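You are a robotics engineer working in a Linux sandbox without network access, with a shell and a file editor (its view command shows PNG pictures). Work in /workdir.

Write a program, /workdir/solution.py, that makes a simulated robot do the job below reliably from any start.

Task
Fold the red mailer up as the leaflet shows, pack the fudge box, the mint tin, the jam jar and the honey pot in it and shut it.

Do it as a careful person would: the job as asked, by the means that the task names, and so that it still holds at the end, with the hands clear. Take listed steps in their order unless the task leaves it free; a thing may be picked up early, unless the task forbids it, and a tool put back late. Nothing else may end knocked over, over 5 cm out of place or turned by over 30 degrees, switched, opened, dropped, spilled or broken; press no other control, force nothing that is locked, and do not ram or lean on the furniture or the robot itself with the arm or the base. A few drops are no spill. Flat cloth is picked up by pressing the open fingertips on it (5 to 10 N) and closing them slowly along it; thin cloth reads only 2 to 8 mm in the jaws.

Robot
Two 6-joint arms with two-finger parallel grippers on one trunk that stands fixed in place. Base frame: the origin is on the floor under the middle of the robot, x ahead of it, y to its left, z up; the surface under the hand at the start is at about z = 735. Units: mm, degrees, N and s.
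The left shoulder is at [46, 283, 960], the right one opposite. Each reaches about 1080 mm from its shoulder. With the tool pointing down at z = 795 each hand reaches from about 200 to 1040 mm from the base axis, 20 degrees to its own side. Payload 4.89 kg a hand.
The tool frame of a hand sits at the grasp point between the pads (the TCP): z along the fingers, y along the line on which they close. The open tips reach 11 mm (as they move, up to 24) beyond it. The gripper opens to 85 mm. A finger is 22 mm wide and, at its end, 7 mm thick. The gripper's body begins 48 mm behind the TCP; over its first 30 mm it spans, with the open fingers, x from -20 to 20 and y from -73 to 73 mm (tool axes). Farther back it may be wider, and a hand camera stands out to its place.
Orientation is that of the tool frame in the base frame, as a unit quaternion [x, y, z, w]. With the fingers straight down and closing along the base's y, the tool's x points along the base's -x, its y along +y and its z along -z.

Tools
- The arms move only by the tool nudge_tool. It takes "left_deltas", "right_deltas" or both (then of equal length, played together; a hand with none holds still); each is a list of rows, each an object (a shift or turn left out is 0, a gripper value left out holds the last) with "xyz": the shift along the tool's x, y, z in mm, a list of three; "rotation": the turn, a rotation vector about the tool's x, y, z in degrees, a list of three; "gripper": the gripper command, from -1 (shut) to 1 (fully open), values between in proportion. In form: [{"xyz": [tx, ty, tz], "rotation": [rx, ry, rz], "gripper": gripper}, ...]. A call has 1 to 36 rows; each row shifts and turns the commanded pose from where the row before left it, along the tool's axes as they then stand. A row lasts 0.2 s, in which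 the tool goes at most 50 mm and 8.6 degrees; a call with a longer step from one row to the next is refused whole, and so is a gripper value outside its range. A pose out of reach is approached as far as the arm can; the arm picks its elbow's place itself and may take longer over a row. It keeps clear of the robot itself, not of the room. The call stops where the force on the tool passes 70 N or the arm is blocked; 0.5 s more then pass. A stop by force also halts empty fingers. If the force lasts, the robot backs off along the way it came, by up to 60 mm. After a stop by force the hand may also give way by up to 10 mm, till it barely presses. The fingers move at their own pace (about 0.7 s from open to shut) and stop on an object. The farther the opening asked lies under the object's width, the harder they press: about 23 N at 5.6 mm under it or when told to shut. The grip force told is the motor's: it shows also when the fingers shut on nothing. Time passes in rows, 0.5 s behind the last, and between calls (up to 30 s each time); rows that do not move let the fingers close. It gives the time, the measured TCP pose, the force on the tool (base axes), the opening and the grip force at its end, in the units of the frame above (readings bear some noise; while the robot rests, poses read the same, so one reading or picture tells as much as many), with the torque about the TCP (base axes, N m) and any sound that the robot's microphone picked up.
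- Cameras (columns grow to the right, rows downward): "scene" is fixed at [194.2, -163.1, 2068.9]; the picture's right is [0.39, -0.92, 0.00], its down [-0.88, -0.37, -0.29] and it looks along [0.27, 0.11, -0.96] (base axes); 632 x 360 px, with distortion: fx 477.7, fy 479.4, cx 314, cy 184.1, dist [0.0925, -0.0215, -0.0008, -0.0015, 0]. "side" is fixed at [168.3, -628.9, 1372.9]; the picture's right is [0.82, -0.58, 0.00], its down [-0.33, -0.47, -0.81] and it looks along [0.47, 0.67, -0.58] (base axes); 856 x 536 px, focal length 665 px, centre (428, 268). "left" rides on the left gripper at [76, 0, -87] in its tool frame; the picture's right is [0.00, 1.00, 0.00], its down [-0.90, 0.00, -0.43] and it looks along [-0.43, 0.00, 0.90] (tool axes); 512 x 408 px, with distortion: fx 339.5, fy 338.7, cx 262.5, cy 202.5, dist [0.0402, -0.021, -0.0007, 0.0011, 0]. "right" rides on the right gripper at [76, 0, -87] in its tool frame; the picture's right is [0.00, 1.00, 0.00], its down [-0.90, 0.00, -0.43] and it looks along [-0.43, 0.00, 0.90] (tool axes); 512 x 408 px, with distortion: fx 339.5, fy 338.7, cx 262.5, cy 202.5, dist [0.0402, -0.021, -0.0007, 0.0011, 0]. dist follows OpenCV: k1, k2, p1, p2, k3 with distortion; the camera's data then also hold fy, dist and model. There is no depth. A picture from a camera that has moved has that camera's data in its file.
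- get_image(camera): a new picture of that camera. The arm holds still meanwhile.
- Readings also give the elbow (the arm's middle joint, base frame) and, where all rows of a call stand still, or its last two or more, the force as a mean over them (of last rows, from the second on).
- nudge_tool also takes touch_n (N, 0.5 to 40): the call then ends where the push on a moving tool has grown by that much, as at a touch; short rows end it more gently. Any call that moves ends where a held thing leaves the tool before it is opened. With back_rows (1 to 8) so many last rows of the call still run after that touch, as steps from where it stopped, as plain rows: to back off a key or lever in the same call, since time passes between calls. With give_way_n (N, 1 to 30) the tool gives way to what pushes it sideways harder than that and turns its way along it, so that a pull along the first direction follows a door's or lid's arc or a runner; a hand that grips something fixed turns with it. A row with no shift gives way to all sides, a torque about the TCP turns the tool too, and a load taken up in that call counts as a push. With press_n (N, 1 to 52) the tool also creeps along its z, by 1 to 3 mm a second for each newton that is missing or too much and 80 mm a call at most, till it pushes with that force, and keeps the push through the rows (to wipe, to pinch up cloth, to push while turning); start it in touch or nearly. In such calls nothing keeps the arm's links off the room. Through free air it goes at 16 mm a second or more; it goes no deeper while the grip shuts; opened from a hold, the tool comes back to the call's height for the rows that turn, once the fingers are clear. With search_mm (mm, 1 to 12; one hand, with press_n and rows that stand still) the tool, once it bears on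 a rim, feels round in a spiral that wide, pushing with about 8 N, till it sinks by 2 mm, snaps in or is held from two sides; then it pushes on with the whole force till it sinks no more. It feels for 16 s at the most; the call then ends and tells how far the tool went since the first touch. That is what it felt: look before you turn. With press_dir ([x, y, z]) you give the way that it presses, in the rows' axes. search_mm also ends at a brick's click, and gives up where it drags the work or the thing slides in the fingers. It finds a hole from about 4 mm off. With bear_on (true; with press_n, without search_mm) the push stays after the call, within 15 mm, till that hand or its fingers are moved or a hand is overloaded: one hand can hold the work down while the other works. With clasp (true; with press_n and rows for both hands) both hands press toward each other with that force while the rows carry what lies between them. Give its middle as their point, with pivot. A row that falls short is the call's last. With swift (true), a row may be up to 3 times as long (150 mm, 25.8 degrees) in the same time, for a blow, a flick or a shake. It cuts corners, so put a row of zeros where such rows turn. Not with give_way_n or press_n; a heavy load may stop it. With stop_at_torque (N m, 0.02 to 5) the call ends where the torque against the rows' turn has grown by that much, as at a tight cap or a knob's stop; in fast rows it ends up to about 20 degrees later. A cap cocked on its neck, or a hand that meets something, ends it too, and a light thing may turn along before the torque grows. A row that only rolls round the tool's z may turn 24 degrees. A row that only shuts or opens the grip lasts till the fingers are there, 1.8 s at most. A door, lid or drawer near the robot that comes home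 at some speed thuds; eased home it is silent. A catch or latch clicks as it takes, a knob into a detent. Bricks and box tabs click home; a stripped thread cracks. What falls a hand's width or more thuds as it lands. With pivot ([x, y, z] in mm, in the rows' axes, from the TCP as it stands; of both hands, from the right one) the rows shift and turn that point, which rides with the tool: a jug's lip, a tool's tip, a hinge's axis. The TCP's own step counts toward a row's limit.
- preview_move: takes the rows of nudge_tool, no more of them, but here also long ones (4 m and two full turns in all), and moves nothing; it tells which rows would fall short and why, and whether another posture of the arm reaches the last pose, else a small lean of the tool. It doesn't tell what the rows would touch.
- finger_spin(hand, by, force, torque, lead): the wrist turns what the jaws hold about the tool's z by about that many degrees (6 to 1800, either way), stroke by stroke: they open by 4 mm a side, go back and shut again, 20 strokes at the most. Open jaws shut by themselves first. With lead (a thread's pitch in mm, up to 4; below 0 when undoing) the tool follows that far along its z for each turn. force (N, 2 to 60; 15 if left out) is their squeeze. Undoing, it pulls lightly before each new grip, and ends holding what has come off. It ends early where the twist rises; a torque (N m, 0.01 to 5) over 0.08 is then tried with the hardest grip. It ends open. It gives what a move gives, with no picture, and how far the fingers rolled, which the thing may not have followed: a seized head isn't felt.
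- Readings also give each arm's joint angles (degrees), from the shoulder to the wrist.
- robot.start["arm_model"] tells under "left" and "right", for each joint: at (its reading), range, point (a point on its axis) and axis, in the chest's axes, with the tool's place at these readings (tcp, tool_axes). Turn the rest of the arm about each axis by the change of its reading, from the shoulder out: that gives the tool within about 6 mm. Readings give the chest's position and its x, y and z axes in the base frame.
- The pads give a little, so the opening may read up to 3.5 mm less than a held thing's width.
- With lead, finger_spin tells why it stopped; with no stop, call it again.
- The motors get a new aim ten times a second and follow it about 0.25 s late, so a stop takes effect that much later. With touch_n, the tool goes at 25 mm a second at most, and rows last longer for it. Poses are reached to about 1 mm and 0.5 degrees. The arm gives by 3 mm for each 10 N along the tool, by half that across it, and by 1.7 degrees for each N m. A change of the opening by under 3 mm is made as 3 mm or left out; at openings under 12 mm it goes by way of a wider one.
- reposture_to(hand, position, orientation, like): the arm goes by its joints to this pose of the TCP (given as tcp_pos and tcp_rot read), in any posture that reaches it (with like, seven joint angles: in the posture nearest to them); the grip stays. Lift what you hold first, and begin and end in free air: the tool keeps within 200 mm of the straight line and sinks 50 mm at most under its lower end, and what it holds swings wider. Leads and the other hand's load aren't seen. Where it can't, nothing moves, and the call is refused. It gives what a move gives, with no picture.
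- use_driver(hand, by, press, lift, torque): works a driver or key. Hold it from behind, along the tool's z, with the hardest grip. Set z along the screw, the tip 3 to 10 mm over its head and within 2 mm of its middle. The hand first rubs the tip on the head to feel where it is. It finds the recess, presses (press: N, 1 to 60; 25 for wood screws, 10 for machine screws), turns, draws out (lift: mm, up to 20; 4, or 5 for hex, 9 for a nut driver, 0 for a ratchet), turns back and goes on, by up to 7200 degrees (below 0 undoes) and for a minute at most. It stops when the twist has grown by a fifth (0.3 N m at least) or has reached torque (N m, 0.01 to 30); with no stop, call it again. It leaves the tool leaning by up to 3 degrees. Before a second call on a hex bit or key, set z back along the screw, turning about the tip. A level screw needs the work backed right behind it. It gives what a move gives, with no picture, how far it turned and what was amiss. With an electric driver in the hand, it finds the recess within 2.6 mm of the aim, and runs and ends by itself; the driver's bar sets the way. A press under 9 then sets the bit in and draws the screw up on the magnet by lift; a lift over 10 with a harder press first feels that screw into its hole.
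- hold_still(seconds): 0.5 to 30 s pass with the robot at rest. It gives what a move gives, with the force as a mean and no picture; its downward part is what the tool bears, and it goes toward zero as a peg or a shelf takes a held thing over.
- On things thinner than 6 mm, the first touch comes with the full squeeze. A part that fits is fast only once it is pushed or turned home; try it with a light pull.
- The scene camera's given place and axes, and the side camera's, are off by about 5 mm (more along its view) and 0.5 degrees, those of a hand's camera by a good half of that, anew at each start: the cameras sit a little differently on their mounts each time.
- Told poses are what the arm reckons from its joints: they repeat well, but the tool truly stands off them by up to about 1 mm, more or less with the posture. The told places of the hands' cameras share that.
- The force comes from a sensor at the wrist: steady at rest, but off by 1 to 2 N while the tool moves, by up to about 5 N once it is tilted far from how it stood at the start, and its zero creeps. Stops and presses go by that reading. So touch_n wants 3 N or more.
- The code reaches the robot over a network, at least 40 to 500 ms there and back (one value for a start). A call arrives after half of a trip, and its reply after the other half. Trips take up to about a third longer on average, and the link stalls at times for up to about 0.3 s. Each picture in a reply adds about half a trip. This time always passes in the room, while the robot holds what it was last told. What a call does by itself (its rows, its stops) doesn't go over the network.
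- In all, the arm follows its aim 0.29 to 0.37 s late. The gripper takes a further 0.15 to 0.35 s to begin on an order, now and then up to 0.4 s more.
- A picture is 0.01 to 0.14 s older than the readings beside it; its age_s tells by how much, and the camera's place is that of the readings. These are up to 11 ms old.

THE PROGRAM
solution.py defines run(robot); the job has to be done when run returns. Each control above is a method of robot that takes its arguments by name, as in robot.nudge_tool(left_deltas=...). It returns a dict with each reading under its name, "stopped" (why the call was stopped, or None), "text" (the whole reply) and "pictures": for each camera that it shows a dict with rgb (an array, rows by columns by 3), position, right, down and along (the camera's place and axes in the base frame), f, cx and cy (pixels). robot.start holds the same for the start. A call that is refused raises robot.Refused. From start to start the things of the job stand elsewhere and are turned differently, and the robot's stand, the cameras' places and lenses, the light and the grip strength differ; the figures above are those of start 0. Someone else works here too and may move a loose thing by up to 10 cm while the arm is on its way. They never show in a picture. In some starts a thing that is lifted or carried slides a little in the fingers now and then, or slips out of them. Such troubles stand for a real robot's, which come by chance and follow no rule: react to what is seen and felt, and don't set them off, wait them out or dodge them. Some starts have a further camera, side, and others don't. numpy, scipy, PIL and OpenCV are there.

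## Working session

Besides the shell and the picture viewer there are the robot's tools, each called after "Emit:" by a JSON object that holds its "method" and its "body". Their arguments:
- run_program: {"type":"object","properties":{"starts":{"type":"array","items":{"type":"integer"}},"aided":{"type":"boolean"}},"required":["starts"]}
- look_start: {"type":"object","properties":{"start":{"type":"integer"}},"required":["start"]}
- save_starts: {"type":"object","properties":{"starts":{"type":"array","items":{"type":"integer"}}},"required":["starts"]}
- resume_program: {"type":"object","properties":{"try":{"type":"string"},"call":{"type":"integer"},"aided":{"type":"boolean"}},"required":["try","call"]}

Start 0 reads:
t: 0.0
left_tcp_pos: [610.6, 229.3, 1009.0]
left_tcp_rot: [-0.001, 1.0, 0.0, 0.0]
left_contact_force: [0.0, 0.0, 0.0]
left_torque: [0.0, 0.0, 0.0]
left_grip_width: 85.3
left_finger_force: 0.1
left_joint angles: [5.8, 12.9, 0.0, 95.4, 108.3, 90.0, 5.9]
left_elbow: [154.1, 403.0, 1373.9]
right_tcp_pos: [625.3, -336.3, 1064.2]
right_tcp_rot: [-0.001, 1.0, -0.001, 0.0]
right_contact_force: [0.0, 0.0, 0.0]
right_torque: [0.0, 0.0, 0.0]
right_grip_width: 85.3
right_finger_force: 0.0
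right_joint angles: [-5.1, 9.5, 0.0, 91.2, 100.8, 90.1, -5.2]
right_elbow: [130.9, -418.9, 1378.9]
chest position: [0.0, 0.1, 960.1]
chest axes: [[1.0, 0.0004, 0.0], [-0.0004, 1.0, 0.0], [0.0, 0.0, 1.0]]
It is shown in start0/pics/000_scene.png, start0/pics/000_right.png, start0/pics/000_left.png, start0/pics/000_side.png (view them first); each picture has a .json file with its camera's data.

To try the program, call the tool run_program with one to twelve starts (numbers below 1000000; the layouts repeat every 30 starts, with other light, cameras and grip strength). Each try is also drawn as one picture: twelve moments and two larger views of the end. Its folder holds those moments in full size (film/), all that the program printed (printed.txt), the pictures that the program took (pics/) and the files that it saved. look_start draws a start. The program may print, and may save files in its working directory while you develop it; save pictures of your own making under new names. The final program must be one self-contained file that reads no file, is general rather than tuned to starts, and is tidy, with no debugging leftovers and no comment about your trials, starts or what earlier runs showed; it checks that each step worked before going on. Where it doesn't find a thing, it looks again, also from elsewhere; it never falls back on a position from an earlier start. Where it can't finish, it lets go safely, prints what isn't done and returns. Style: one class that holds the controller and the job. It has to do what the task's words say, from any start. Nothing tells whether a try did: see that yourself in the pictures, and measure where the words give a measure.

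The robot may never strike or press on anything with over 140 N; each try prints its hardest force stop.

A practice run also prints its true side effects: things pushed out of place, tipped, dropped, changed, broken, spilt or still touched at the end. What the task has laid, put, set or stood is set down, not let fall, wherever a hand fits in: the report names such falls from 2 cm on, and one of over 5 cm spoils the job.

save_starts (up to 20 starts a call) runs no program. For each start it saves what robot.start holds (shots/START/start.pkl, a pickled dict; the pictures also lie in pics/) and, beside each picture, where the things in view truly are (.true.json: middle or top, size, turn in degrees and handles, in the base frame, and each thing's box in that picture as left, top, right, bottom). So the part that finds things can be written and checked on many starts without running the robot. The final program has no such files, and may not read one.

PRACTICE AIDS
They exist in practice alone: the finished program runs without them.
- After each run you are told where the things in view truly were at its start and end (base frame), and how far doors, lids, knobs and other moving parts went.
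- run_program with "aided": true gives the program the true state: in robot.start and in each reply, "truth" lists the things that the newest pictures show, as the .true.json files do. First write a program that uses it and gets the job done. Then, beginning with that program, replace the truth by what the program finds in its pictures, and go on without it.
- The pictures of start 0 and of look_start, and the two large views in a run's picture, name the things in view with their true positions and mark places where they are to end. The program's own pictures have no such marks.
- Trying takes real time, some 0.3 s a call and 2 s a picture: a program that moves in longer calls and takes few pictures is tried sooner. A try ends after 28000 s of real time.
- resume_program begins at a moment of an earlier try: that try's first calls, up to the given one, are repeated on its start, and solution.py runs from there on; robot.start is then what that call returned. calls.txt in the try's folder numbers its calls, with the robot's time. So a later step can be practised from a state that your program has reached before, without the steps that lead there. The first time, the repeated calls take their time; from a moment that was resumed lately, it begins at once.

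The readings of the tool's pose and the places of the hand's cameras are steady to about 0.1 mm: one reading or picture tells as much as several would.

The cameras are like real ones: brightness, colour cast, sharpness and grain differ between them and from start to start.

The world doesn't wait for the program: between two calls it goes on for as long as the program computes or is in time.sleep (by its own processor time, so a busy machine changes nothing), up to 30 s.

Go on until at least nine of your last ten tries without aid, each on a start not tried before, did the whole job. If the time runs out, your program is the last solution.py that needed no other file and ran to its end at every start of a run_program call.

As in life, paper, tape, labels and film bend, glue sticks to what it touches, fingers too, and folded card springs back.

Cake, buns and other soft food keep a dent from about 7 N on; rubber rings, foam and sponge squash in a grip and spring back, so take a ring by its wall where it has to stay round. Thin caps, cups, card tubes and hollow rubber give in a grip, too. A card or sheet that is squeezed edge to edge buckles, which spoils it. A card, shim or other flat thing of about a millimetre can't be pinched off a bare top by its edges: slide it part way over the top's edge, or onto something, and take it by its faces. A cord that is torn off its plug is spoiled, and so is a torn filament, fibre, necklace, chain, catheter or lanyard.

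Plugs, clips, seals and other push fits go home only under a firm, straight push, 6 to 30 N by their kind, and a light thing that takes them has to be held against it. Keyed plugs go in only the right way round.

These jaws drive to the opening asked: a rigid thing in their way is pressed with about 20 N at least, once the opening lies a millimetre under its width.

```bash
cd /workdir; ls -laR . | head -50; for f in start0/pics/*.json; do echo $f; cat $f; echo; done; nproc; free -g; python3 -V
```

```text
.:
total 16
drwxr-xr-x  4 agent agent 4096 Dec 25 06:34 .
drwxr-xr-x 22 root  root  4096 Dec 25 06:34 ..
drwxr-xr-x  2 agent agent 4096 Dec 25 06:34 pics
drwxr-xr-x  3 agent agent 4096 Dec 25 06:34 start0

./pics:
total 8
drwxr-xr-x 2 agent agent 4096 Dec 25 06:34 .
drwxr-xr-x 4 agent agent 4096 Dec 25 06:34 ..

./start0:
total 12
drwxr-xr-x 3 agent agent 4096 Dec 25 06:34 .
drwxr-xr-x 4 agent agent 4096 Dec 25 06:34 ..
drwxr-xr-x 2 agent agent 4096 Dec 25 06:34 pics

./start0/pics:
total 1440
drwxr-xr-x 2 agent agent   4096 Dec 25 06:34 .
drwxr-xr-x 3 agent agent   4096 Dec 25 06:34 ..
-rw-r--r-- 1 agent agent    270 Jan  1  1970 000_left.json
-rw-r--r-- 1 agent agent 296102 Jan  1  1970 000_left.png
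-rw-r--r-- 1 agent agent    273 Jan  1  1970 000_right.json
-rw-r--r-- 1 agent agent 266116 Jan  1  1970 000_right.png
-rw-r--r-- 1 agent agent    277 Jan  1  1970 000_scene.json
-rw-r--r-- 1 agent agent 317702 Jan  1  1970 000_scene.png
-rw-r--r-- 1 agent agent    195 Jan  1  1970 000_side.json
-rw-r--r-- 1 agent agent 564348 Jan  1  1970 000_side.png
start0/pics/000_left.json
{"position": [535.2, 229.6, 1095.7], "right": [-0.0, 1.0, -0.0002], "down": [0.9028, 0.0001, 0.4301], "along": [0.4301, -0.0002, -0.9028], "f": 339.5, "cx": 262.5, "cy": 202.5, "fy": 338.7, "dist": [0.0402, -0.021, -0.0007, 0.0011, 0], "model": "radial", "age_s": 0.037}
start0/pics/000_right.json
{"position": [549.0, -336.0, 1151.2], "right": [-0.0015, 1.0, -0.0011], "down": [0.9029, 0.0018, 0.4299], "along": [0.4299, -0.0003, -0.9029], "f": 339.5, "cx": 262.5, "cy": 202.5, "fy": 338.7, "dist": [0.0402, -0.021, -0.0007, 0.0011, 0], "model": "radial", "age_s": 0.04}
start0/pics/000_scene.json
{"position": [194.2, -163.1, 2068.9], "right": [0.3902, -0.9207, 0.0], "down": [-0.8816, -0.3736, -0.2884], "along": [0.2655, 0.1125, -0.9575], "f": 477.7, "cx": 314.0, "cy": 184.1, "fy": 479.4, "dist": [0.0925, -0.0215, -0.0008, -0.0015, 0], "model": "radial", "age_s": 0.035}
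start0/pics/000_side.json
{"position": [168.3, -628.9, 1372.9], "right": [0.8173, -0.5762, 0.0], "down": [-0.3339, -0.4736, -0.815], "along": [0.4696, 0.6661, -0.5794], "f": 665.3, "cx": 428.0, "cy": 268.0, "age_s": 0.02}
2
               total        used        free      shared  buff/cache   available
Mem:               3           0           3           0           0           3
Swap:              0           0           0
Python 3.13.15
```

View /workdir/start0/pics/000_scene.png

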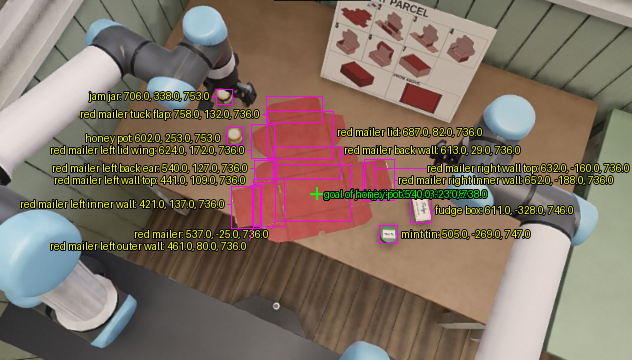

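View /workdir/start0/pics/000_side.png

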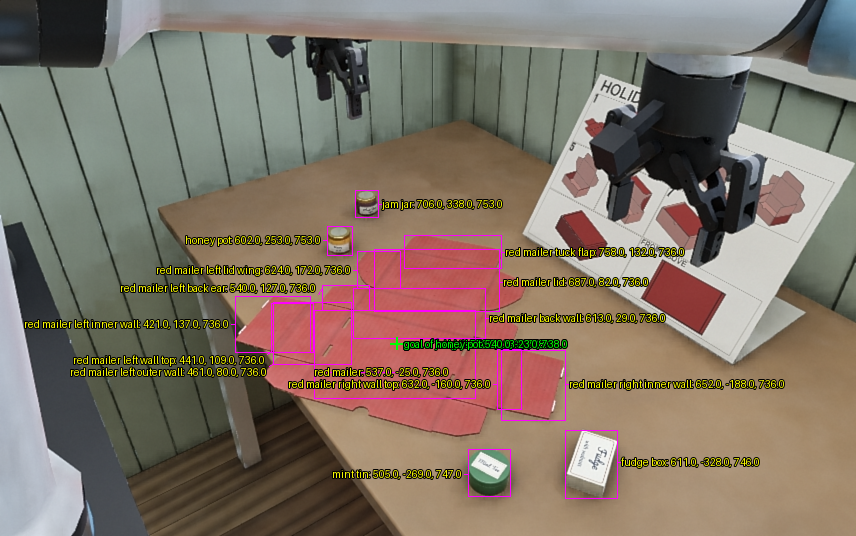

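View /workdir/start0/pics/000_left.png

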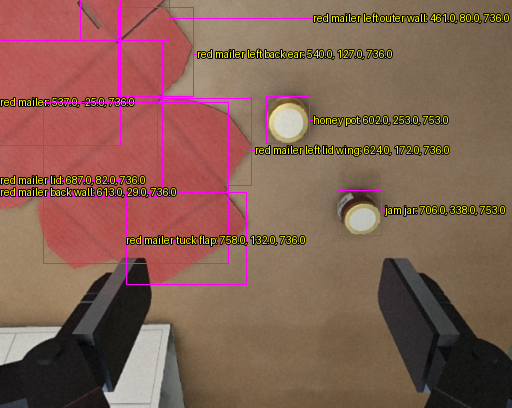

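View /workdir/start0/pics/000_right.png

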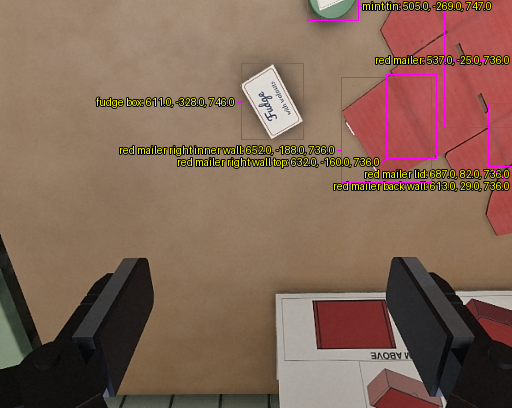

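Emit:
{"method": "save_starts", "body": {"starts": [0,1,2,3,4,5,6,7,8,9,10,11,12,13,14,15,16,17,18,19]}}

```text
shots/0: start.pkl, pics/000_scene.true.json, pics/000_right.true.json, pics/000_left.true.json, pics/000_side.true.json
shots/1: start.pkl, pics/000_scene.true.json, pics/000_right.true.json, pics/000_left.true.json, pics/000_side.true.json
shots/2: start.pkl, pics/000_scene.true.json, pics/000_right.true.json, pics/000_left.true.json, pics/000_side.true.json
shots/3: start.pkl, pics/000_scene.true.json, pics/000_right.true.json, pics/000_left.true.json, pics/000_side.true.json
shots/4: start.pkl, pics/000_scene.true.json, pics/000_right.true.json, pics/000_left.true.json, pics/000_side.true.json
shots/5: start.pkl, pics/000_scene.true.json, pics/000_right.true.json, pics/000_left.true.json, pics/000_side.true.json
shots/6: start.pkl, pics/000_scene.true.json, pics/000_right.true.json, pics/000_left.true.json, pics/000_side.true.json
shots/7: start.pkl, pics/000_scene.true.json, pics/000_right.true.json, pics/000_left.true.json, pics/000_side.true.json
shots/8: start.pkl, pics/000_scene.true.json, pics/000_right.true.json, pics/000_left.true.json, pics/000_side.true.json
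shots/9: start.pkl, pics/000_scene.true.json, pics/000_right.true.json, pics/000_left.true.json, pics/000_side.true.json
shots/10: start.pkl, pics/000_scene.true.json, pics/000_right.true.json, pics/000_left.true.json, pics/000_side.true.json
shots/11: start.pkl, pics/000_scene.true.json, pics/000_right.true.json, pics/000_left.true.json, pics/000_side.true.json
shots/12: start.pkl, pics/000_scene.true.json, pics/000_right.true.json, pics/000_left.true.json, pics/000_side.true.json
shots/13: start.pkl, pics/000_scene.true.json, pics/000_right.true.json, pics/000_left.true.json, pics/000_side.true.json
shots/14: start.pkl, pics/000_scene.true.json, pics/000_right.true.json, pics/000_left.true.json, pics/000_side.true.json
shots/15: start.pkl, pics/000_scene.true.json, pics/000_right.true.json, pics/000_left.true.json, pics/000_side.true.json
shots/16: start.pkl, pics/000_scene.true.json, pics/000_right.true.json, pics/000_left.true.json, pics/000_side.true.json
shots/17: start.pkl, pics/000_scene.true.json, pics/000_right.true.json, pics/000_left.true.json, pics/000_side.true.json
shots/18: start.pkl, pics/000_scene.true.json, pics/000_right.true.json, pics/000_left.true.json, pics/000_side.true.json
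shots/19: start.pkl, pics/000_scene.true.json, pics/000_right.true.json, pics/000_left.true.json, pics/000_side.true.json
```

Emit:
{"method": "save_starts", "body": {"starts": [20,21,22,23,24,25,26,27,28,29]}}

```text
shots/20: start.pkl, pics/000_scene.true.json, pics/000_right.true.json, pics/000_left.true.json, pics/000_side.true.json
shots/21: start.pkl, pics/000_scene.true.json, pics/000_right.true.json, pics/000_left.true.json, pics/000_side.true.json
shots/22: start.pkl, pics/000_scene.true.json, pics/000_right.true.json, pics/000_left.true.json, pics/000_side.true.json
shots/23: start.pkl, pics/000_scene.true.json, pics/000_right.true.json, pics/000_left.true.json, pics/000_side.true.json
shots/24: start.pkl, pics/000_scene.true.json, pics/000_right.true.json, pics/000_left.true.json, pics/000_side.true.json
shots/25: start.pkl, pics/000_scene.true.json, pics/000_right.true.json, pics/000_left.true.json, pics/000_side.true.json
shots/26: start.pkl, pics/000_scene.true.json, pics/000_right.true.json, pics/000_left.true.json, pics/000_side.true.json
shots/27: start.pkl, pics/000_scene.true.json, pics/000_right.true.json, pics/000_left.true.json, pics/000_side.true.json
shots/28: start.pkl, pics/000_scene.true.json, pics/000_right.true.json, pics/000_left.true.json, pics/000_side.true.json
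shots/29: start.pkl, pics/000_scene.true.json, pics/000_right.true.json, pics/000_left.true.json, pics/000_side.true.json
```

```bash
cd /workdir; ls -R shots/0 shots/1 pics | head -60; cat shots/0/pics/000_scene.true.json; python3 -c "
import pickle
d=pickle.load(open('shots/0/start.pkl','rb'))
for k,v in d.items():
    if k!='pictures': print(k,':',v)
print({k:{kk:(vv if kk!='rgb' else vv.shape) for kk,vv in v.items()} for k,v in d['pictures'].items()})
"
```

```text
pics:

shots/0:
pics
start.pkl

shots/0/pics:
000_left.json
000_left.png
000_left.true.json
000_right.json
000_right.png
000_right.true.json
000_scene.json
000_scene.png
000_scene.true.json
000_side.json
000_side.png
000_side.true.json

shots/1:
pics
start.pkl

shots/1/pics:
000_left.json
000_left.png
000_left.true.json
000_right.json
000_right.png
000_right.true.json
000_scene.json
000_scene.png
000_scene.true.json
000_side.json
000_side.png
000_side.true.json
{"time_s": 0.0, "things": [{"name": "red mailer", "centre": [537.0, -25.0, 736.0], "size": [196.0, 123.0, 3.0], "yaw": -55.0, "tilt": 0, "foot_top_z": [735.0, 738.0], "box": [275, 165, 350, 221]}, {"name": "fudge box", "centre": [611.0, -328.0, 746.0], "size": [70.0, 42.0, 22.0], "yaw": -150.0, "tilt": 0, "foot_top_z": [735.0, 757.0], "box": [410, 195, 431, 222]}, {"name": "red mailer inside", "top": [540.0, -23.0, 738.0], "size": [152.0, 96.0], "yaw": -55.0}, {"name": "mint tin", "centre": [505.0, -269.0, 747.0], "size": [49.0, 49.0, 24.0], "yaw": -69.0, "tilt": 0, "foot_top_z": [735.0, 759.0], "box": [379, 225, 397, 243]}, {"name": "jam jar", "centre": [706.0, 338.0, 753.0], "size": [42.0, 42.0, 36.0], "yaw": -12.0, "tilt": 0, "foot_top_z": [735.0, 771.0], "box": [216, 89, 232, 104]}, {"name": "honey pot", "centre": [602.0, 253.0, 753.0], "size":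 [42.0, 42.0, 36.0], "yaw": -37.0, "tilt": 0, "foot_top_z": [735.0, 771.0], "box": [227, 127, 243, 144]}, {"name": "red mailer left lid wing", "centre": [624.0, 172.0, 736.0], "handles": [[621.0, 198.0, 736.0]], "moves": "turns", "axis": [0.81, 0.58, 0.0], "pivot": [635.0, 151.0, 736.0], "now": 0.0, "shut_open": [90.0, 0.0], "box": [251, 124, 274, 158]}, {"name": "red mailer left back ear", "centre": [540.0, 127.0, 736.0], "handles": [[524.0, 143.0, 736.0]], "moves": "turns", "axis": [0.81, 0.58, 0.0], "pivot": [558.0, 106.0, 736.0], "now": 0.0, "shut_open": [90.0, 0.0], "box": [254, 160, 276, 182]}, {"name": "red mailer lid", "centre": [687.0, 82.0, 736.0], "moves": "turns", "axis": [0.58, -0.81, 0.0], "pivot": [638.0, 47.0, 736.0], "now": -0.0, "shut_open": [90.0, 0.0], "box": [267, 111, 333, 159]}, {"name": "red mailer tuck flap", "centre": [758.0, 132.0, 736.0], "handles": [[775.0, 144.0, 736.0]], "moves": "turns", "axis": [0.58, -0.81, 0.0], "pivot": [735.0, 116.0, 736.0], "now": -0.0, "shut_open": [90.0, 0.0], "box": [266, 96, 322, 122]}, {"name": "red mailer back wall", "centre": [613.0, 29.0, 736.0], "moves": "turns", "axis": [0.58, -0.81, 0.0], "pivot": [587.0, 10.0, 736.0], "now": -0.0, "shut_open": [90.0, 0.0], "box": [273, 146, 340, 179]}, {"name": "red mailer left wall top", "centre": [441.0, 109.0, 736.0], "moves": "turns", "axis": [0.81, 0.58, 0.0], "pivot": [443.0, 106.0, 736.0], "now": 0.0, "shut_open": [90.0, 0.0], "box": [252, 185, 261, 225]}, {"name": "red mailer left inner wall", "centre": [421.0, 137.0, 736.0], "handles": [[408.0, 156.0, 736.0]], "moves": "turns", "axis": [0.81, 0.58, 0.0], "pivot": [439.0, 111.0, 736.0], "now": 0.0, "shut_open": [90.0, 0.0], "box": [231, 186, 260, 228]}, {"name": "red mailer left outer wall", "centre": [461.0, 80.0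, 736.0], "moves": "turns", "axis": [0.81, 0.58, 0.0], "pivot": [480.0, 55.0, 736.0], "now": 0.0, "shut_open": [90.0, 0.0], "box": [253, 179, 284, 226]}, {"name": "red mailer right inner wall", "centre": [652.0, -188.0, 736.0], "handles": [[666.0, -207.0, 736.0]], "moves": "turns", "axis": [-0.81, -0.58, 0.0], "pivot": [634.0, -162.0, 736.0], "now": 0.0, "shut_open": [90.0, 0.0], "box": [364, 159, 394, 200]}, {"name": "red mailer right wall top", "centre": [632.0, -160.0, 736.0], "moves": "turns", "axis": [-0.81, -0.58, 0.0], "pivot": [630.0, -157.0, 736.0], "now": 0.0, "shut_open": [90.0, 0.0], "box": [362, 162, 374, 200]}]}stopped : None
text : t: 0.0
left_tcp_pos: [610.6, 229.3, 1009.0]
left_tcp_rot: [-0.001, 1.0, 0.0, 0.0]
left_contact_force: [0.0, 0.0, 0.0]
left_torque: [0.0, 0.0, 0.0]
left_grip_width: 85.3
left_finger_force: 0.1
left_joint angles: [5.8, 12.9, 0.0, 95.4, 108.3, 90.0, 5.9]
left_elbow: [154.1, 403.0, 1373.9]
right_tcp_pos: [625.3, -336.3, 1064.2]
right_tcp_rot: [-0.001, 1.0, -0.001, 0.0]
right_contact_force: [0.0, 0.0, 0.0]
right_torque: [0.0, 0.0, 0.0]
right_grip_width: 85.3
right_finger_force: 0.0
right_joint angles: [-5.1, 9.5, 0.0, 91.2, 100.8, 90.1, -5.2]
right_elbow: [130.9, -418.9, 1378.9]
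chest position: [0.0, 0.1, 960.1]
chest axes: [[1.0, 0.0004, 0.0], [-0.0004, 1.0, 0.0], [0.0, 0.0, 1.0]]
t : 0.0
left_tcp_pos : [610.6, 229.3, 1009.0]
left_tcp_rot : [-0.001, 1.0, 0.0, 0.0]
left_contact_force : [0.0, 0.0, 0.0]
left_torque : [0.0, 0.0, 0.0]
left_grip_width : 85.3
left_finger_force : 0.1
left_joint angles : [5.8, 12.9, 0.0, 95.4, 108.3, 90.0, 5.9]
left_elbow : [154.1, 403.0, 1373.9]
right_tcp_pos : [625.3, -336.3, 1064.2]
right_tcp_rot : [-0.001, 1.0, -0.001, 0.0]
right_contact_force : [0.0, 0.0, 0.0]
right_torque : [0.0, 0.0, 0.0]
right_grip_width : 85.3
right_finger_force : 0.0
right_joint angles : [-5.1, 9.5, 0.0, 91.2, 100.8, 90.1, -5.2]
right_elbow : [130.9, -418.9, 1378.9]
chest position : [0.0, 0.1, 960.1]
chest axes : [[1.0, 0.0004, 0.0], [-0.0004, 1.0, 0.0], [0.0, 0.0, 1.0]]
arm_model : {'left': {'at': [5.82, 12.92, 0.0, 95.41, 108.33, 90.0, 5.86], 'range': [[-170.0, 170.0], [-95.0, 112.0], [0.0, 0.0], [2.0, 164.0], [-66.0, 273.0], [-170.0, 170.0], [-175.0, 175.0]], 'point': [[60.0, 420.0, 0.0], [46.0, 282.7, 0.0], [46.0, 282.7, 0.0], [153.8, 403.4, 414.2], [524.0, 365.7, 291.0], [511.1, 239.3, 291.0], [610.6, 229.2, 191.0]], 'axis': [[0.0, 0.0, -1.0], [0.1014, 0.9948, 0.0], [0.0, 0.0, 0.0], [0.1014, 0.9948, 0.0], [-0.1014, -0.9948, 0.0], [0.9948, -0.1014, 0.0002], [-0.0002, 0.0001, 1.0]], 'slides': [False, False, False, False, False, False, False], 'tcp': [610.6, 229.1, 49.0], 'tool_axes': [[-1.0, -0.0007, -0.0002], [-0.0007, 1.0, -0.0001], [0.0002, -0.0001, -1.0]]}, 'right': {'at': [-5.13, 9.53, 0.0, 91.23, 100.76, 90.06, -5.24], 'range': [[-170.0, 170.0], [-95.0, 112.0], [0.0, 0.0], [2.0, 164.0], [-66.0, 273.0], [-170.0, 170.0], [-175.0, 175.0]], 'point': [[60.0, -420.0, 0.0], [72.3, -282.6, 0.0], [72.3, -282.6, 0.0], [130.7, -419.3, 419.1], [514.3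, -453.7, 346.0], [525.6, -327.2, 346.0], [625.2, -336.3, 246.0]], 'axis': [[0.0, 0.0, 1.0], [0.0894, 0.996, 0.0], [0.0, 0.0, 0.0], [0.0894, 0.996, 0.0], [-0.0894, -0.996, 0.0], [-0.996, 0.0894, -0.0001], [0.0, -0.001, -1.0]], 'slides': [False, False, False, False, False, False, False], 'tcp': [625.2, -336.4, 104.0], 'tool_axes': [[-1.0, -0.002, 0.0], [-0.002, 1.0, -0.001], [0.0, -0.001, -1.0]]}}
{'scene': {'position': array([ 194.2, -163.1, 2068.9]), 'right': array([ 0.3902, -0.9207,  0.    ]), 'down': array([-0.8816, -0.3736, -0.2884]), 'along': array([ 0.2655,  0.1125, -0.9575]), 'f': 477.7, 'cx': 314.0, 'cy': 184.1, 'fy': 479.4, 'dist': array([ 0.0925, -0.0215, -0.0008, -0.0015,  0.    ]), 'model': 'radial', 'age_s': 0.035, 'rgb': (360, 632, 3)}, 'right': {'position': array([ 549. , -336. , 1151.2]), 'right': array([-0.0015,  1.    , -0.0011]), 'down': array([0.9029, 0.0018, 0.4299]), 'along': array([ 4.299e-01, -3.000e-04, -9.029e-01]), 'f': 339.5, 'cx': 262.5, 'cy': 202.5, 'fy': 338.7, 'dist': array([ 0.0402, -0.021 , -0.0007,  0.0011,  0.    ]), 'model': 'radial', 'age_s': 0.04, 'rgb': (408, 512, 3)}, 'left': {'position': array([ 535.2,  229.6, 1095.7]), 'right': array([-0.e+00,  1.e+00, -2.e-04]), 'down': array([9.028e-01, 1.000e-04, 4.301e-01]), 'along': array([ 4.301e-01, -2.000e-04, -9.028e-01]), 'f': 339.5, 'cx': 262.5, 'cy': 202.5, 'fy': 338.7, 'dist': array([ 0.0402, -0.021 , -0.0007,  0.0011,  0.    ]), 'model': 'radial', 'age_s': 0.037, 'rgb': (408, 512, 3)}, 'side': {'position': array([ 168.3, -628.9, 1372.9]), 'right': array([ 0.8173, -0.5762,  0.    ]), 'down': array([-0.3339, -0.4736, -0.815 ]), 'along': array([ 0.4696,  0.6661, -0.5794]), 'f': 665.3, 'cx': 428.0, 'cy': 268.0, 'age_s': 0.02, 'rgb': (536, 856, 3)}}
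```

```bash
cd /workdir; cat > mont.py <<'E'
import pickle,cv2,numpy as np,json,glob
def load(s): return pickle.load(open(f'shots/{s}/start.pkl','rb'))
if __name__=='__main__':
  for k in range(3):
    ims=[]
    for s in range(k*10,k*10+10):
        d=load(s); im=cv2.resize(d['pictures']['scene']['rgb'],(632,360))[:,:,::-1].copy()
        cv2.putText(im,str(s),(5,25),0,1,(0,255,255),2); ims.append(im)
    ims+= [np.zeros_like(ims[0])]*2
    cv2.imwrite(f'm{k}.png',np.vstack([np.hstack(ims[i:i+3]) for i in range(0,12,3)]))
  for s in range(30):
    d=load(s)
    th={}
    for f in glob.glob(f'shots/{s}/pics/*.true.json'):
        for t in json.load(open(f))['things']: th[t['name']]=t
    print(s,{k:v['rgb'].shape[:2] for k,v in d['pictures'].items()},d['left_tcp_pos'],d['right_tcp_pos'])
    for n,t in th.items():
        if 'size' in t: print('    ',n,t.get('centre',t.get('top')),t['size'],t['yaw'])
E
python3 mont.py
```

```text
0 {'scene': (360, 632), 'right': (408, 512), 'left': (408, 512), 'side': (536, 856)} [610.6, 229.3, 1009.0] [625.3, -336.3, 1064.2]
     red mailer [537.0, -25.0, 736.0] [196.0, 123.0, 3.0] -55.0
     fudge box [611.0, -328.0, 746.0] [70.0, 42.0, 22.0] -150.0
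     red mailer inside [540.0, -23.0, 738.0] [152.0, 96.0] -55.0
     mint tin [505.0, -269.0, 747.0] [49.0, 49.0, 24.0] -69.0
     jam jar [706.0, 338.0, 753.0] [42.0, 42.0, 36.0] -12.0
     honey pot [602.0, 253.0, 753.0] [42.0, 42.0, 36.0] -37.0
1 {'scene': (360, 632), 'right': (408, 512), 'left': (408, 512), 'side': (536, 856)} [588.9, 94.2, 1031.0] [490.8, -271.0, 1056.3]
     red mailer [500.0, -107.0, 736.0] [196.0, 123.0, 3.0] -62.0
     fudge box [462.0, -394.0, 746.0] [70.0, 42.0, 22.0] -15.0
     red mailer inside [503.0, -105.0, 738.0] [152.0, 96.0] -62.0
     mint tin [647.0, -473.0, 747.0] [49.0, 49.0, 24.0] -53.0
     jam jar [480.0, 255.0, 753.0] [42.0, 42.0, 36.0] -155.0
     honey pot [672.0, 173.0, 753.0] [42.0, 42.0, 36.0] 7.0
2 {'scene': (360, 632), 'right': (408, 512), 'left': (408, 512), 'side': (536, 856)} [615.0, 310.1, 1032.0] [532.1, -177.6, 999.1]
     red mailer [613.0, 68.0, 736.0] [196.0, 123.0, 3.0] -81.0
     fudge box [650.0, -288.0, 746.0] [70.0, 42.0, 22.0] 8.0
     red mailer inside [617.0, 69.0, 738.0] [152.0, 96.0] -81.0
     mint tin [505.0, -169.0, 747.0] [49.0, 49.0, 24.0] -34.0
     jam jar [618.0, 381.0, 753.0] [42.0, 42.0, 36.0] 127.0
     honey pot [487.0, 344.0, 753.0] [42.0, 42.0, 36.0] 47.0
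3 {'scene': (360, 632), 'right': (408, 512), 'left': (408, 512), 'side': (536, 856)} [523.3, 202.7, 990.5] [604.4, -304.8, 1052.1]
     red mailer [675.0, -59.0, 736.0] [196.0, 123.0, 3.0] 0.0
     fudge box [763.0, -297.0, 746.0] [70.0, 42.0, 22.0] -153.0
     red mailer inside [675.0, -55.0, 738.0] [152.0, 96.0] 0.0
     mint tin [708.0, -396.0, 747.0] [49.0, 49.0, 24.0] 174.0
     jam jar [535.0, 239.0, 753.0] [42.0, 42.0, 36.0] 93.0
     honey pot [701.0, 291.0, 753.0] [42.0, 42.0, 36.0] -116.0
4 {'scene': (360, 632), 'right': (408, 512), 'left': (408, 512), 'side': (536, 856)} [641.4, 194.9, 1065.4] [710.2, -382.3, 987.5]
     red mailer [673.0, -16.0, 736.0] [196.0, 123.0, 3.0] 59.0
     fudge box [474.0, -446.0, 746.0] [70.0, 42.0, 22.0] -54.0
     red mailer inside [670.0, -14.0, 738.0] [152.0, 96.0] 59.0
     mint tin [690.0, -382.0, 747.0] [49.0, 49.0, 24.0] 31.0
     jam jar [433.0, 235.0, 753.0] [42.0, 42.0, 36.0] -135.0
     honey pot [533.0, 309.0, 753.0] [42.0, 42.0, 36.0] -152.0
5 {'scene': (360, 632), 'right': (408, 512), 'left': (408, 512), 'side': (536, 856)} [574.3, 199.1, 1068.1] [551.4, -368.3, 975.8]
     red mailer [635.0, -77.0, 736.0] [196.0, 123.0, 3.0] -58.0
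     fudge box [617.0, -511.0, 746.0] [70.0, 42.0, 22.0] 27.0
     red mailer inside [638.0, -75.0, 738.0] [152.0, 96.0] -58.0
     mint tin [837.0, -344.0, 747.0] [49.0, 49.0, 24.0] 54.0
     jam jar [627.0, 256.0, 753.0] [42.0, 42.0, 36.0] 16.0
     honey pot [610.0, 177.0, 753.0] [42.0, 42.0, 36.0] -109.0
6 {'scene': (360, 632), 'right': (408, 512), 'left': (408, 512), 'side': (536, 856)} [506.8, 328.6, 1005.1] [535.7, -165.1, 1021.1]
     red mailer [542.0, 92.0, 736.0] [196.0, 123.0, 3.0] -78.0
     fudge box [472.0, -282.0, 746.0] [70.0, 42.0, 22.0] -122.0
     red mailer inside [546.0, 93.0, 738.0] [152.0, 96.0] -78.0
     mint tin [700.0, -342.0, 747.0] [49.0, 49.0, 24.0] -56.0
     jam jar [788.0, 281.0, 753.0] [42.0, 42.0, 36.0] 140.0
     honey pot [697.0, 393.0, 753.0] [42.0, 42.0, 36.0] 59.0
7 {'scene': (360, 632), 'right': (408, 512), 'left': (408, 512), 'side': (536, 856)} [544.3, 319.4, 1053.4] [530.6, -180.9, 1016.4]
     red mailer [498.0, -9.0, 736.0] [196.0, 123.0, 3.0] 30.0
     fudge box [586.0, -204.0, 746.0] [70.0, 42.0, 22.0] -63.0
     red mailer inside [496.0, -6.0, 738.0] [152.0, 96.0] 30.0
     mint tin [455.0, -291.0, 747.0] [49.0, 49.0, 24.0] 105.0
     jam jar [627.0, 448.0, 753.0] [42.0, 42.0, 36.0] -176.0
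     honey pot [603.0, 355.0, 753.0] [42.0, 42.0, 36.0] 7.0
8 {'scene': (360, 632), 'right': (408, 512), 'left': (408, 512), 'side': (536, 856)} [546.4, 124.1, 995.4] [508.6, -312.8, 1044.7]
     red mailer [634.0, -87.0, 736.0] [196.0, 123.0, 3.0] -23.0
     fudge box [445.0, -455.0, 746.0] [70.0, 42.0, 22.0] 163.0
     red mailer inside [636.0, -84.0, 738.0] [152.0, 96.0] -23.0
     mint tin [758.0, -290.0, 747.0] [49.0, 49.0, 24.0] -76.0
     jam jar [659.0, 313.0, 753.0] [42.0, 42.0, 36.0] -14.0
     honey pot [509.0, 289.0, 753.0] [42.0, 42.0, 36.0] -89.0
9 {'scene': (360, 632), 'right': (408, 512), 'left': (408, 512), 'side': (536, 856)} [621.6, 334.8, 1025.2] [584.6, -208.7, 1014.8]
     red mailer [649.0, 21.0, 736.0] [196.0, 123.0, 3.0] -42.0
     fudge box [500.0, -192.0, 746.0] [70.0, 42.0, 22.0] -137.0
     red mailer inside [652.0, 24.0, 738.0] [152.0, 96.0] -42.0
     mint tin [599.0, -370.0, 747.0] [49.0, 49.0, 24.0] 137.0
     jam jar [594.0, 328.0, 753.0] [42.0, 42.0, 36.0] -130.0
     honey pot [632.0, 414.0, 753.0] [42.0, 42.0, 36.0] -123.0
10 {'scene': (360, 632), 'right': (408, 512), 'left': (408, 512), 'side': (536, 856)} [519.0, 318.3, 1057.5] [539.9, -150.1, 992.0]
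     red mailer [665.0, 45.0, 736.0] [196.0, 123.0, 3.0] -160.0
     fudge box [634.0, -293.0, 746.0] [70.0, 42.0, 22.0] -12.0
     red mailer inside [667.0, 41.0, 738.0] [152.0, 96.0] -160.0
     mint tin [516.0, -197.0, 747.0] [49.0, 49.0, 24.0] 176.0
     jam jar [507.0, 243.0, 753.0] [42.0, 42.0, 36.0] -13.0
     honey pot [616.0, 383.0, 753.0] [42.0, 42.0, 36.0] 109.0
11 {'scene': (360, 632), 'right': (408, 512), 'left': (408, 512), 'side': (536, 856)} [604.5, 264.1, 1071.0] [607.2, -333.4, 971.4]
     red mailer [490.0, -7.0, 736.0] [196.0, 123.0, 3.0] -120.0
     fudge box [703.0, -290.0, 746.0] [70.0, 42.0, 22.0] 11.0
     red mailer inside [494.0, -9.0, 738.0] [152.0, 96.0] -120.0
     mint tin [458.0, -264.0, 747.0] [49.0, 49.0, 24.0] 166.0
     jam jar [430.0, 208.0, 753.0] [42.0, 42.0, 36.0] 1.0
     honey pot [628.0, 238.0, 753.0] [42.0, 42.0, 36.0] -160.0
12 {'scene': (360, 632), 'right': (408, 512), 'left': (408, 512), 'side': (536, 856)} [526.6, 191.6, 1000.0] [656.7, -338.0, 997.4]
     red mailer [547.0, -91.0, 736.0] [196.0, 123.0, 3.0] -13.0
     fudge box [581.0, -454.0, 746.0] [70.0, 42.0, 22.0] -105.0
     red mailer inside [548.0, -87.0, 738.0] [152.0, 96.0] -13.0
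     mint tin [729.0, -276.0, 747.0] [49.0, 49.0, 24.0] -95.0
     jam jar [701.0, 261.0, 753.0] [42.0, 42.0, 36.0] -151.0
     honey pot [554.0, 241.0, 753.0] [42.0, 42.0, 36.0] 88.0
13 {'scene': (360, 632), 'right': (408, 512), 'left': (408, 512), 'side': (536, 856)} [654.8, 467.1, 1056.9] [672.7, -154.8, 976.6]
     red mailer [646.0, 82.0, 736.0] [196.0, 123.0, 3.0] -174.0
     fudge box [471.0, -294.0, 746.0] [70.0, 42.0, 22.0] -168.0
     red mailer inside [647.0, 78.0, 738.0] [152.0, 96.0] -174.0
     mint tin [457.0, -109.0, 747.0] [49.0, 49.0, 24.0] -150.0
     jam jar [727.0, 452.0, 753.0] [42.0, 42.0, 36.0] -98.0
     honey pot [529.0, 441.0, 753.0] [42.0, 42.0, 36.0] -14.0
14 {'scene': (360, 632), 'right': (408, 512), 'left': (408, 512), 'side': (536, 856)} [619.5, 139.1, 967.3] [516.5, -367.6, 988.9]
     red mailer [553.0, -126.0, 736.0] [196.0, 123.0, 3.0] 8.0
     fudge box [670.0, -396.0, 746.0] [70.0, 42.0, 22.0] 98.0
     red mailer inside [552.0, -122.0, 738.0] [152.0, 96.0] 8.0
     mint tin [581.0, -334.0, 747.0] [49.0, 49.0, 24.0] -102.0
     jam jar [480.0, 210.0, 753.0] [42.0, 42.0, 36.0] -45.0
     honey pot [529.0, 375.0, 753.0] [42.0, 42.0, 36.0] -79.0
15 {'scene': (360, 632), 'right': (408, 512), 'left': (408, 512), 'side': (536, 856)} [538.5, 156.1, 1071.6] [537.8, -294.9, 1068.6]
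     red mailer [468.0, -28.0, 736.0] [196.0, 123.0, 3.0] -119.0
     fudge box [649.0, -363.0, 746.0] [70.0, 42.0, 22.0] -164.0
     red mailer inside [472.0, -30.0, 738.0] [152.0, 96.0] -119.0
     mint tin [644.0, -280.0, 747.0] [49.0, 49.0, 24.0] 149.0
     jam jar [423.0, 309.0, 753.0] [42.0, 42.0, 36.0] 35.0
     honey pot [624.0, 281.0, 753.0] [42.0, 42.0, 36.0] -24.0
16 {'scene': (360, 632), 'right': (408, 512), 'left': (408, 512), 'side': (536, 856)} [663.5, 368.5, 1057.6] [542.5, -142.0, 991.7]
     red mailer [558.0, 51.0, 736.0] [196.0, 123.0, 3.0] -82.0
     fudge box [451.0, -223.0, 746.0] [70.0, 42.0, 22.0] -34.0
     red mailer inside [562.0, 52.0, 738.0] [152.0, 96.0] -82.0
     mint tin [655.0, -218.0, 747.0] [49.0, 49.0, 24.0] -59.0
     jam jar [443.0, 316.0, 753.0] [42.0, 42.0, 36.0] -74.0
     honey pot [731.0, 262.0, 753.0] [42.0, 42.0, 36.0] -3.0
17 {'scene': (360, 632), 'right': (408, 512), 'left': (408, 512), 'side': (536, 856)} [689.8, 229.9, 1000.5] [516.9, -216.9, 1047.0]
     red mailer [484.0, -23.0, 736.0] [196.0, 123.0, 3.0] -87.0
     fudge box [399.0, -291.0, 746.0] [70.0, 42.0, 22.0] 69.0
     red mailer inside [488.0, -23.0, 738.0] [152.0, 96.0] -87.0
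     mint tin [447.0, -459.0, 747.0] [49.0, 49.0, 24.0] 38.0
     jam jar [398.0, 224.0, 753.0] [42.0, 42.0, 36.0] -23.0
     honey pot [472.0, 334.0, 753.0] [42.0, 42.0, 36.0] -60.0
18 {'scene': (360, 632), 'right': (408, 512), 'left': (408, 512), 'side': (536, 856)} [601.3, 180.6, 1000.1] [494.3, -263.8, 1071.3]
     red mailer [607.0, -13.0, 736.0] [196.0, 123.0, 3.0] 99.0
     fudge box [530.0, -286.0, 746.0] [70.0, 42.0, 22.0] 57.0
     red mailer inside [604.0, -14.0, 738.0] [152.0, 96.0] 99.0
     mint tin [521.0, -416.0, 747.0] [49.0, 49.0, 24.0] 3.0
     jam jar [420.0, 199.0, 753.0] [42.0, 42.0, 36.0] 166.0
     honey pot [573.0, 313.0, 753.0] [42.0, 42.0, 36.0] -99.0
19 {'scene': (360, 632), 'right': (408, 512), 'left': (408, 512), 'side': (536, 856)} [597.8, 310.1, 1060.7] [651.6, -209.4, 973.0]
     red mailer [710.0, -22.0, 736.0] [196.0, 123.0, 3.0] -18.0
     fudge box [613.0, -211.0, 746.0] [70.0, 42.0, 22.0] -46.0
     red mailer inside [711.0, -18.0, 738.0] [152.0, 96.0] -18.0
     mint tin [621.0, -401.0, 747.0] [49.0, 49.0, 24.0] -156.0
     jam jar [515.0, 185.0, 753.0] [42.0, 42.0, 36.0] 122.0
     honey pot [529.0, 480.0, 753.0] [42.0, 42.0, 36.0] -130.0
20 {'scene': (360, 632), 'right': (408, 512), 'left': (408, 512), 'side': (536, 856)} [518.1, 213.2, 1061.8] [653.5, -441.8, 1049.6]
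     red mailer [618.0, -79.0, 736.0] [196.0, 123.0, 3.0] -122.0
     fudge box [509.0, -356.0, 746.0] [70.0, 42.0, 22.0] -97.0
     red mailer inside [621.0, -81.0, 738.0] [152.0, 96.0] -122.0
     mint tin [644.0, -367.0, 747.0] [49.0, 49.0, 24.0] -135.0
     jam jar [692.0, 266.0, 753.0] [42.0, 42.0, 36.0] -63.0
     honey pot [550.0, 293.0, 753.0] [42.0, 42.0, 36.0] 71.0
21 {'scene': (360, 632), 'right': (408, 512), 'left': (408, 512), 'side': (536, 856)} [550.6, 105.7, 1017.7] [608.7, -479.1, 981.4]
     red mailer [573.0, -70.0, 736.0] [196.0, 123.0, 3.0] -68.0
     fudge box [490.0, -489.0, 746.0] [70.0, 42.0, 22.0] 176.0
     red mailer inside [576.0, -69.0, 738.0] [152.0, 96.0] -68.0
     mint tin [568.0, -407.0, 747.0] [49.0, 49.0, 24.0] 17.0
     jam jar [426.0, 145.0, 753.0] [42.0, 42.0, 36.0] -131.0
     honey pot [536.0, 183.0, 753.0] [42.0, 42.0, 36.0] 145.0
22 {'scene': (360, 632), 'right': (408, 512), 'left': (408, 512), 'side': (536, 856)} [676.8, 257.6, 1033.3] [576.1, -329.0, 1052.5]
     red mailer [678.0, -37.0, 736.0] [196.0, 123.0, 3.0] -73.0
     fudge box [613.0, -371.0, 746.0] [70.0, 42.0, 22.0] 151.0
     red mailer inside [682.0, -36.0, 738.0] [152.0, 96.0] -73.0
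     mint tin [731.0, -385.0, 747.0] [49.0, 49.0, 24.0] 73.0
     jam jar [787.0, 156.0, 753.0] [42.0, 42.0, 36.0] -70.0
     honey pot [603.0, 346.0, 753.0] [42.0, 42.0, 36.0] -138.0
23 {'scene': (360, 632), 'right': (408, 512), 'left': (408, 512), 'side': (536, 856)} [591.4, 219.1, 973.8] [593.4, -324.1, 1003.9]
     red mailer [612.0, -38.0, 736.0] [196.0, 123.0, 3.0] -102.0
     fudge box [820.0, -294.0, 746.0] [70.0, 42.0, 22.0] 84.0
     red mailer inside [616.0, -39.0, 738.0] [152.0, 96.0] -102.0
     mint tin [570.0, -405.0, 747.0] [49.0, 49.0, 24.0] -159.0
     jam jar [611.0, 277.0, 753.0] [42.0, 42.0, 36.0] 24.0
     honey pot [839.0, 176.0, 753.0] [42.0, 42.0, 36.0] 43.0
24 {'scene': (360, 632), 'right': (408, 512), 'left': (408, 512), 'side': (536, 856)} [568.4, 192.4, 1016.5] [598.8, -342.4, 969.3]
     red mailer [632.0, -33.0, 736.0] [196.0, 123.0, 3.0] -106.0
     fudge box [790.0, -281.0, 746.0] [70.0, 42.0, 22.0] -128.0
     red mailer inside [636.0, -34.0, 738.0] [152.0, 96.0] -106.0
     mint tin [729.0, -393.0, 747.0] [49.0, 49.0, 24.0] -12.0
     jam jar [521.0, 284.0, 753.0] [42.0, 42.0, 36.0] -61.0
     honey pot [605.0, 283.0, 753.0] [42.0, 42.0, 36.0] 97.0
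25 {'scene': (360, 632), 'right': (408, 512), 'left': (408, 512), 'side': (536, 856)} [652.9, 174.7, 994.6] [605.5, -319.6, 1031.2]
     red mailer [426.0, -87.0, 736.0] [196.0, 123.0, 3.0] -104.0
     fudge box [613.0, -439.0, 746.0] [70.0, 42.0, 22.0] 48.0
     red mailer inside [430.0, -87.0, 738.0] [152.0, 96.0] -104.0
     mint tin [496.0, -323.0, 747.0] [49.0, 49.0, 24.0] 178.0
     jam jar [363.0, 159.0, 753.0] [42.0, 42.0, 36.0] 170.0
     honey pot [412.0, 335.0, 753.0] [42.0, 42.0, 36.0] -172.0
     leaflet [892.0, -45.0, 868.0] [420.0, 193.0, 265.0] -85.0
26 {'scene': (360, 632), 'right': (408, 512), 'left': (408, 512), 'side': (536, 856)} [664.9, 350.0, 1016.5] [551.3, -102.2, 983.3]
     red mailer [703.0, 75.0, 736.0] [196.0, 123.0, 3.0] 21.0
     fudge box [806.0, -176.0, 746.0] [70.0, 42.0, 22.0] 130.0
     red mailer inside [702.0, 79.0, 738.0] [152.0, 96.0] 21.0
     mint tin [698.0, -155.0, 747.0] [49.0, 49.0, 24.0] 165.0
     jam jar [827.0, 285.0, 753.0] [42.0, 42.0, 36.0] -62.0
     honey pot [694.0, 442.0, 753.0] [42.0, 42.0, 36.0] 55.0
27 {'scene': (360, 632), 'right': (408, 512), 'left': (408, 512), 'side': (536, 856)} [584.9, 200.0, 1029.3] [602.0, -244.1, 1010.3]
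     red mailer [586.0, 3.0, 736.0] [196.0, 123.0, 3.0] -116.0
     fudge box [554.0, -336.0, 746.0] [70.0, 42.0, 22.0] 37.0
     red mailer inside [589.0, 1.0, 738.0] [152.0, 96.0] -116.0
     mint tin [686.0, -459.0, 747.0] [49.0, 49.0, 24.0] 43.0
     jam jar [596.0, 293.0, 753.0] [42.0, 42.0, 36.0] -36.0
     honey pot [789.0, 211.0, 753.0] [42.0, 42.0, 36.0] -39.0
28 {'scene': (360, 632), 'right': (408, 512), 'left': (408, 512), 'side': (536, 856)} [548.9, 112.3, 1048.8] [555.7, -454.3, 976.5]
     red mailer [606.0, -190.0, 736.0] [196.0, 123.0, 3.0] -26.0
     fudge box [450.0, -344.0, 746.0] [70.0, 42.0, 22.0] -132.0
     red mailer inside [608.0, -187.0, 738.0] [152.0, 96.0] -26.0
     mint tin [625.0, -449.0, 747.0] [49.0, 49.0, 24.0] 60.0
     jam jar [403.0, 90.0, 753.0] [42.0, 42.0, 36.0] -121.0
     honey pot [584.0, 137.0, 753.0] [42.0, 42.0, 36.0] -116.0
29 {'scene': (360, 632), 'right': (408, 512), 'left': (408, 512), 'side': (536, 856)} [584.3, 153.1, 1025.8] [610.9, -258.2, 977.8]
     red mailer [627.0, -70.0, 736.0] [196.0, 123.0, 3.0] -105.0
     fudge box [595.0, -334.0, 746.0] [70.0, 42.0, 22.0] 157.0
     red mailer inside [631.0, -71.0, 738.0] [152.0, 96.0] -105.0
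     mint tin [857.0, -343.0, 747.0] [49.0, 49.0, 24.0] -158.0
     jam jar [640.0, 252.0, 753.0] [42.0, 42.0, 36.0] 70.0
     honey pot [785.0, 184.0, 753.0] [42.0, 42.0, 36.0] 102.0
```

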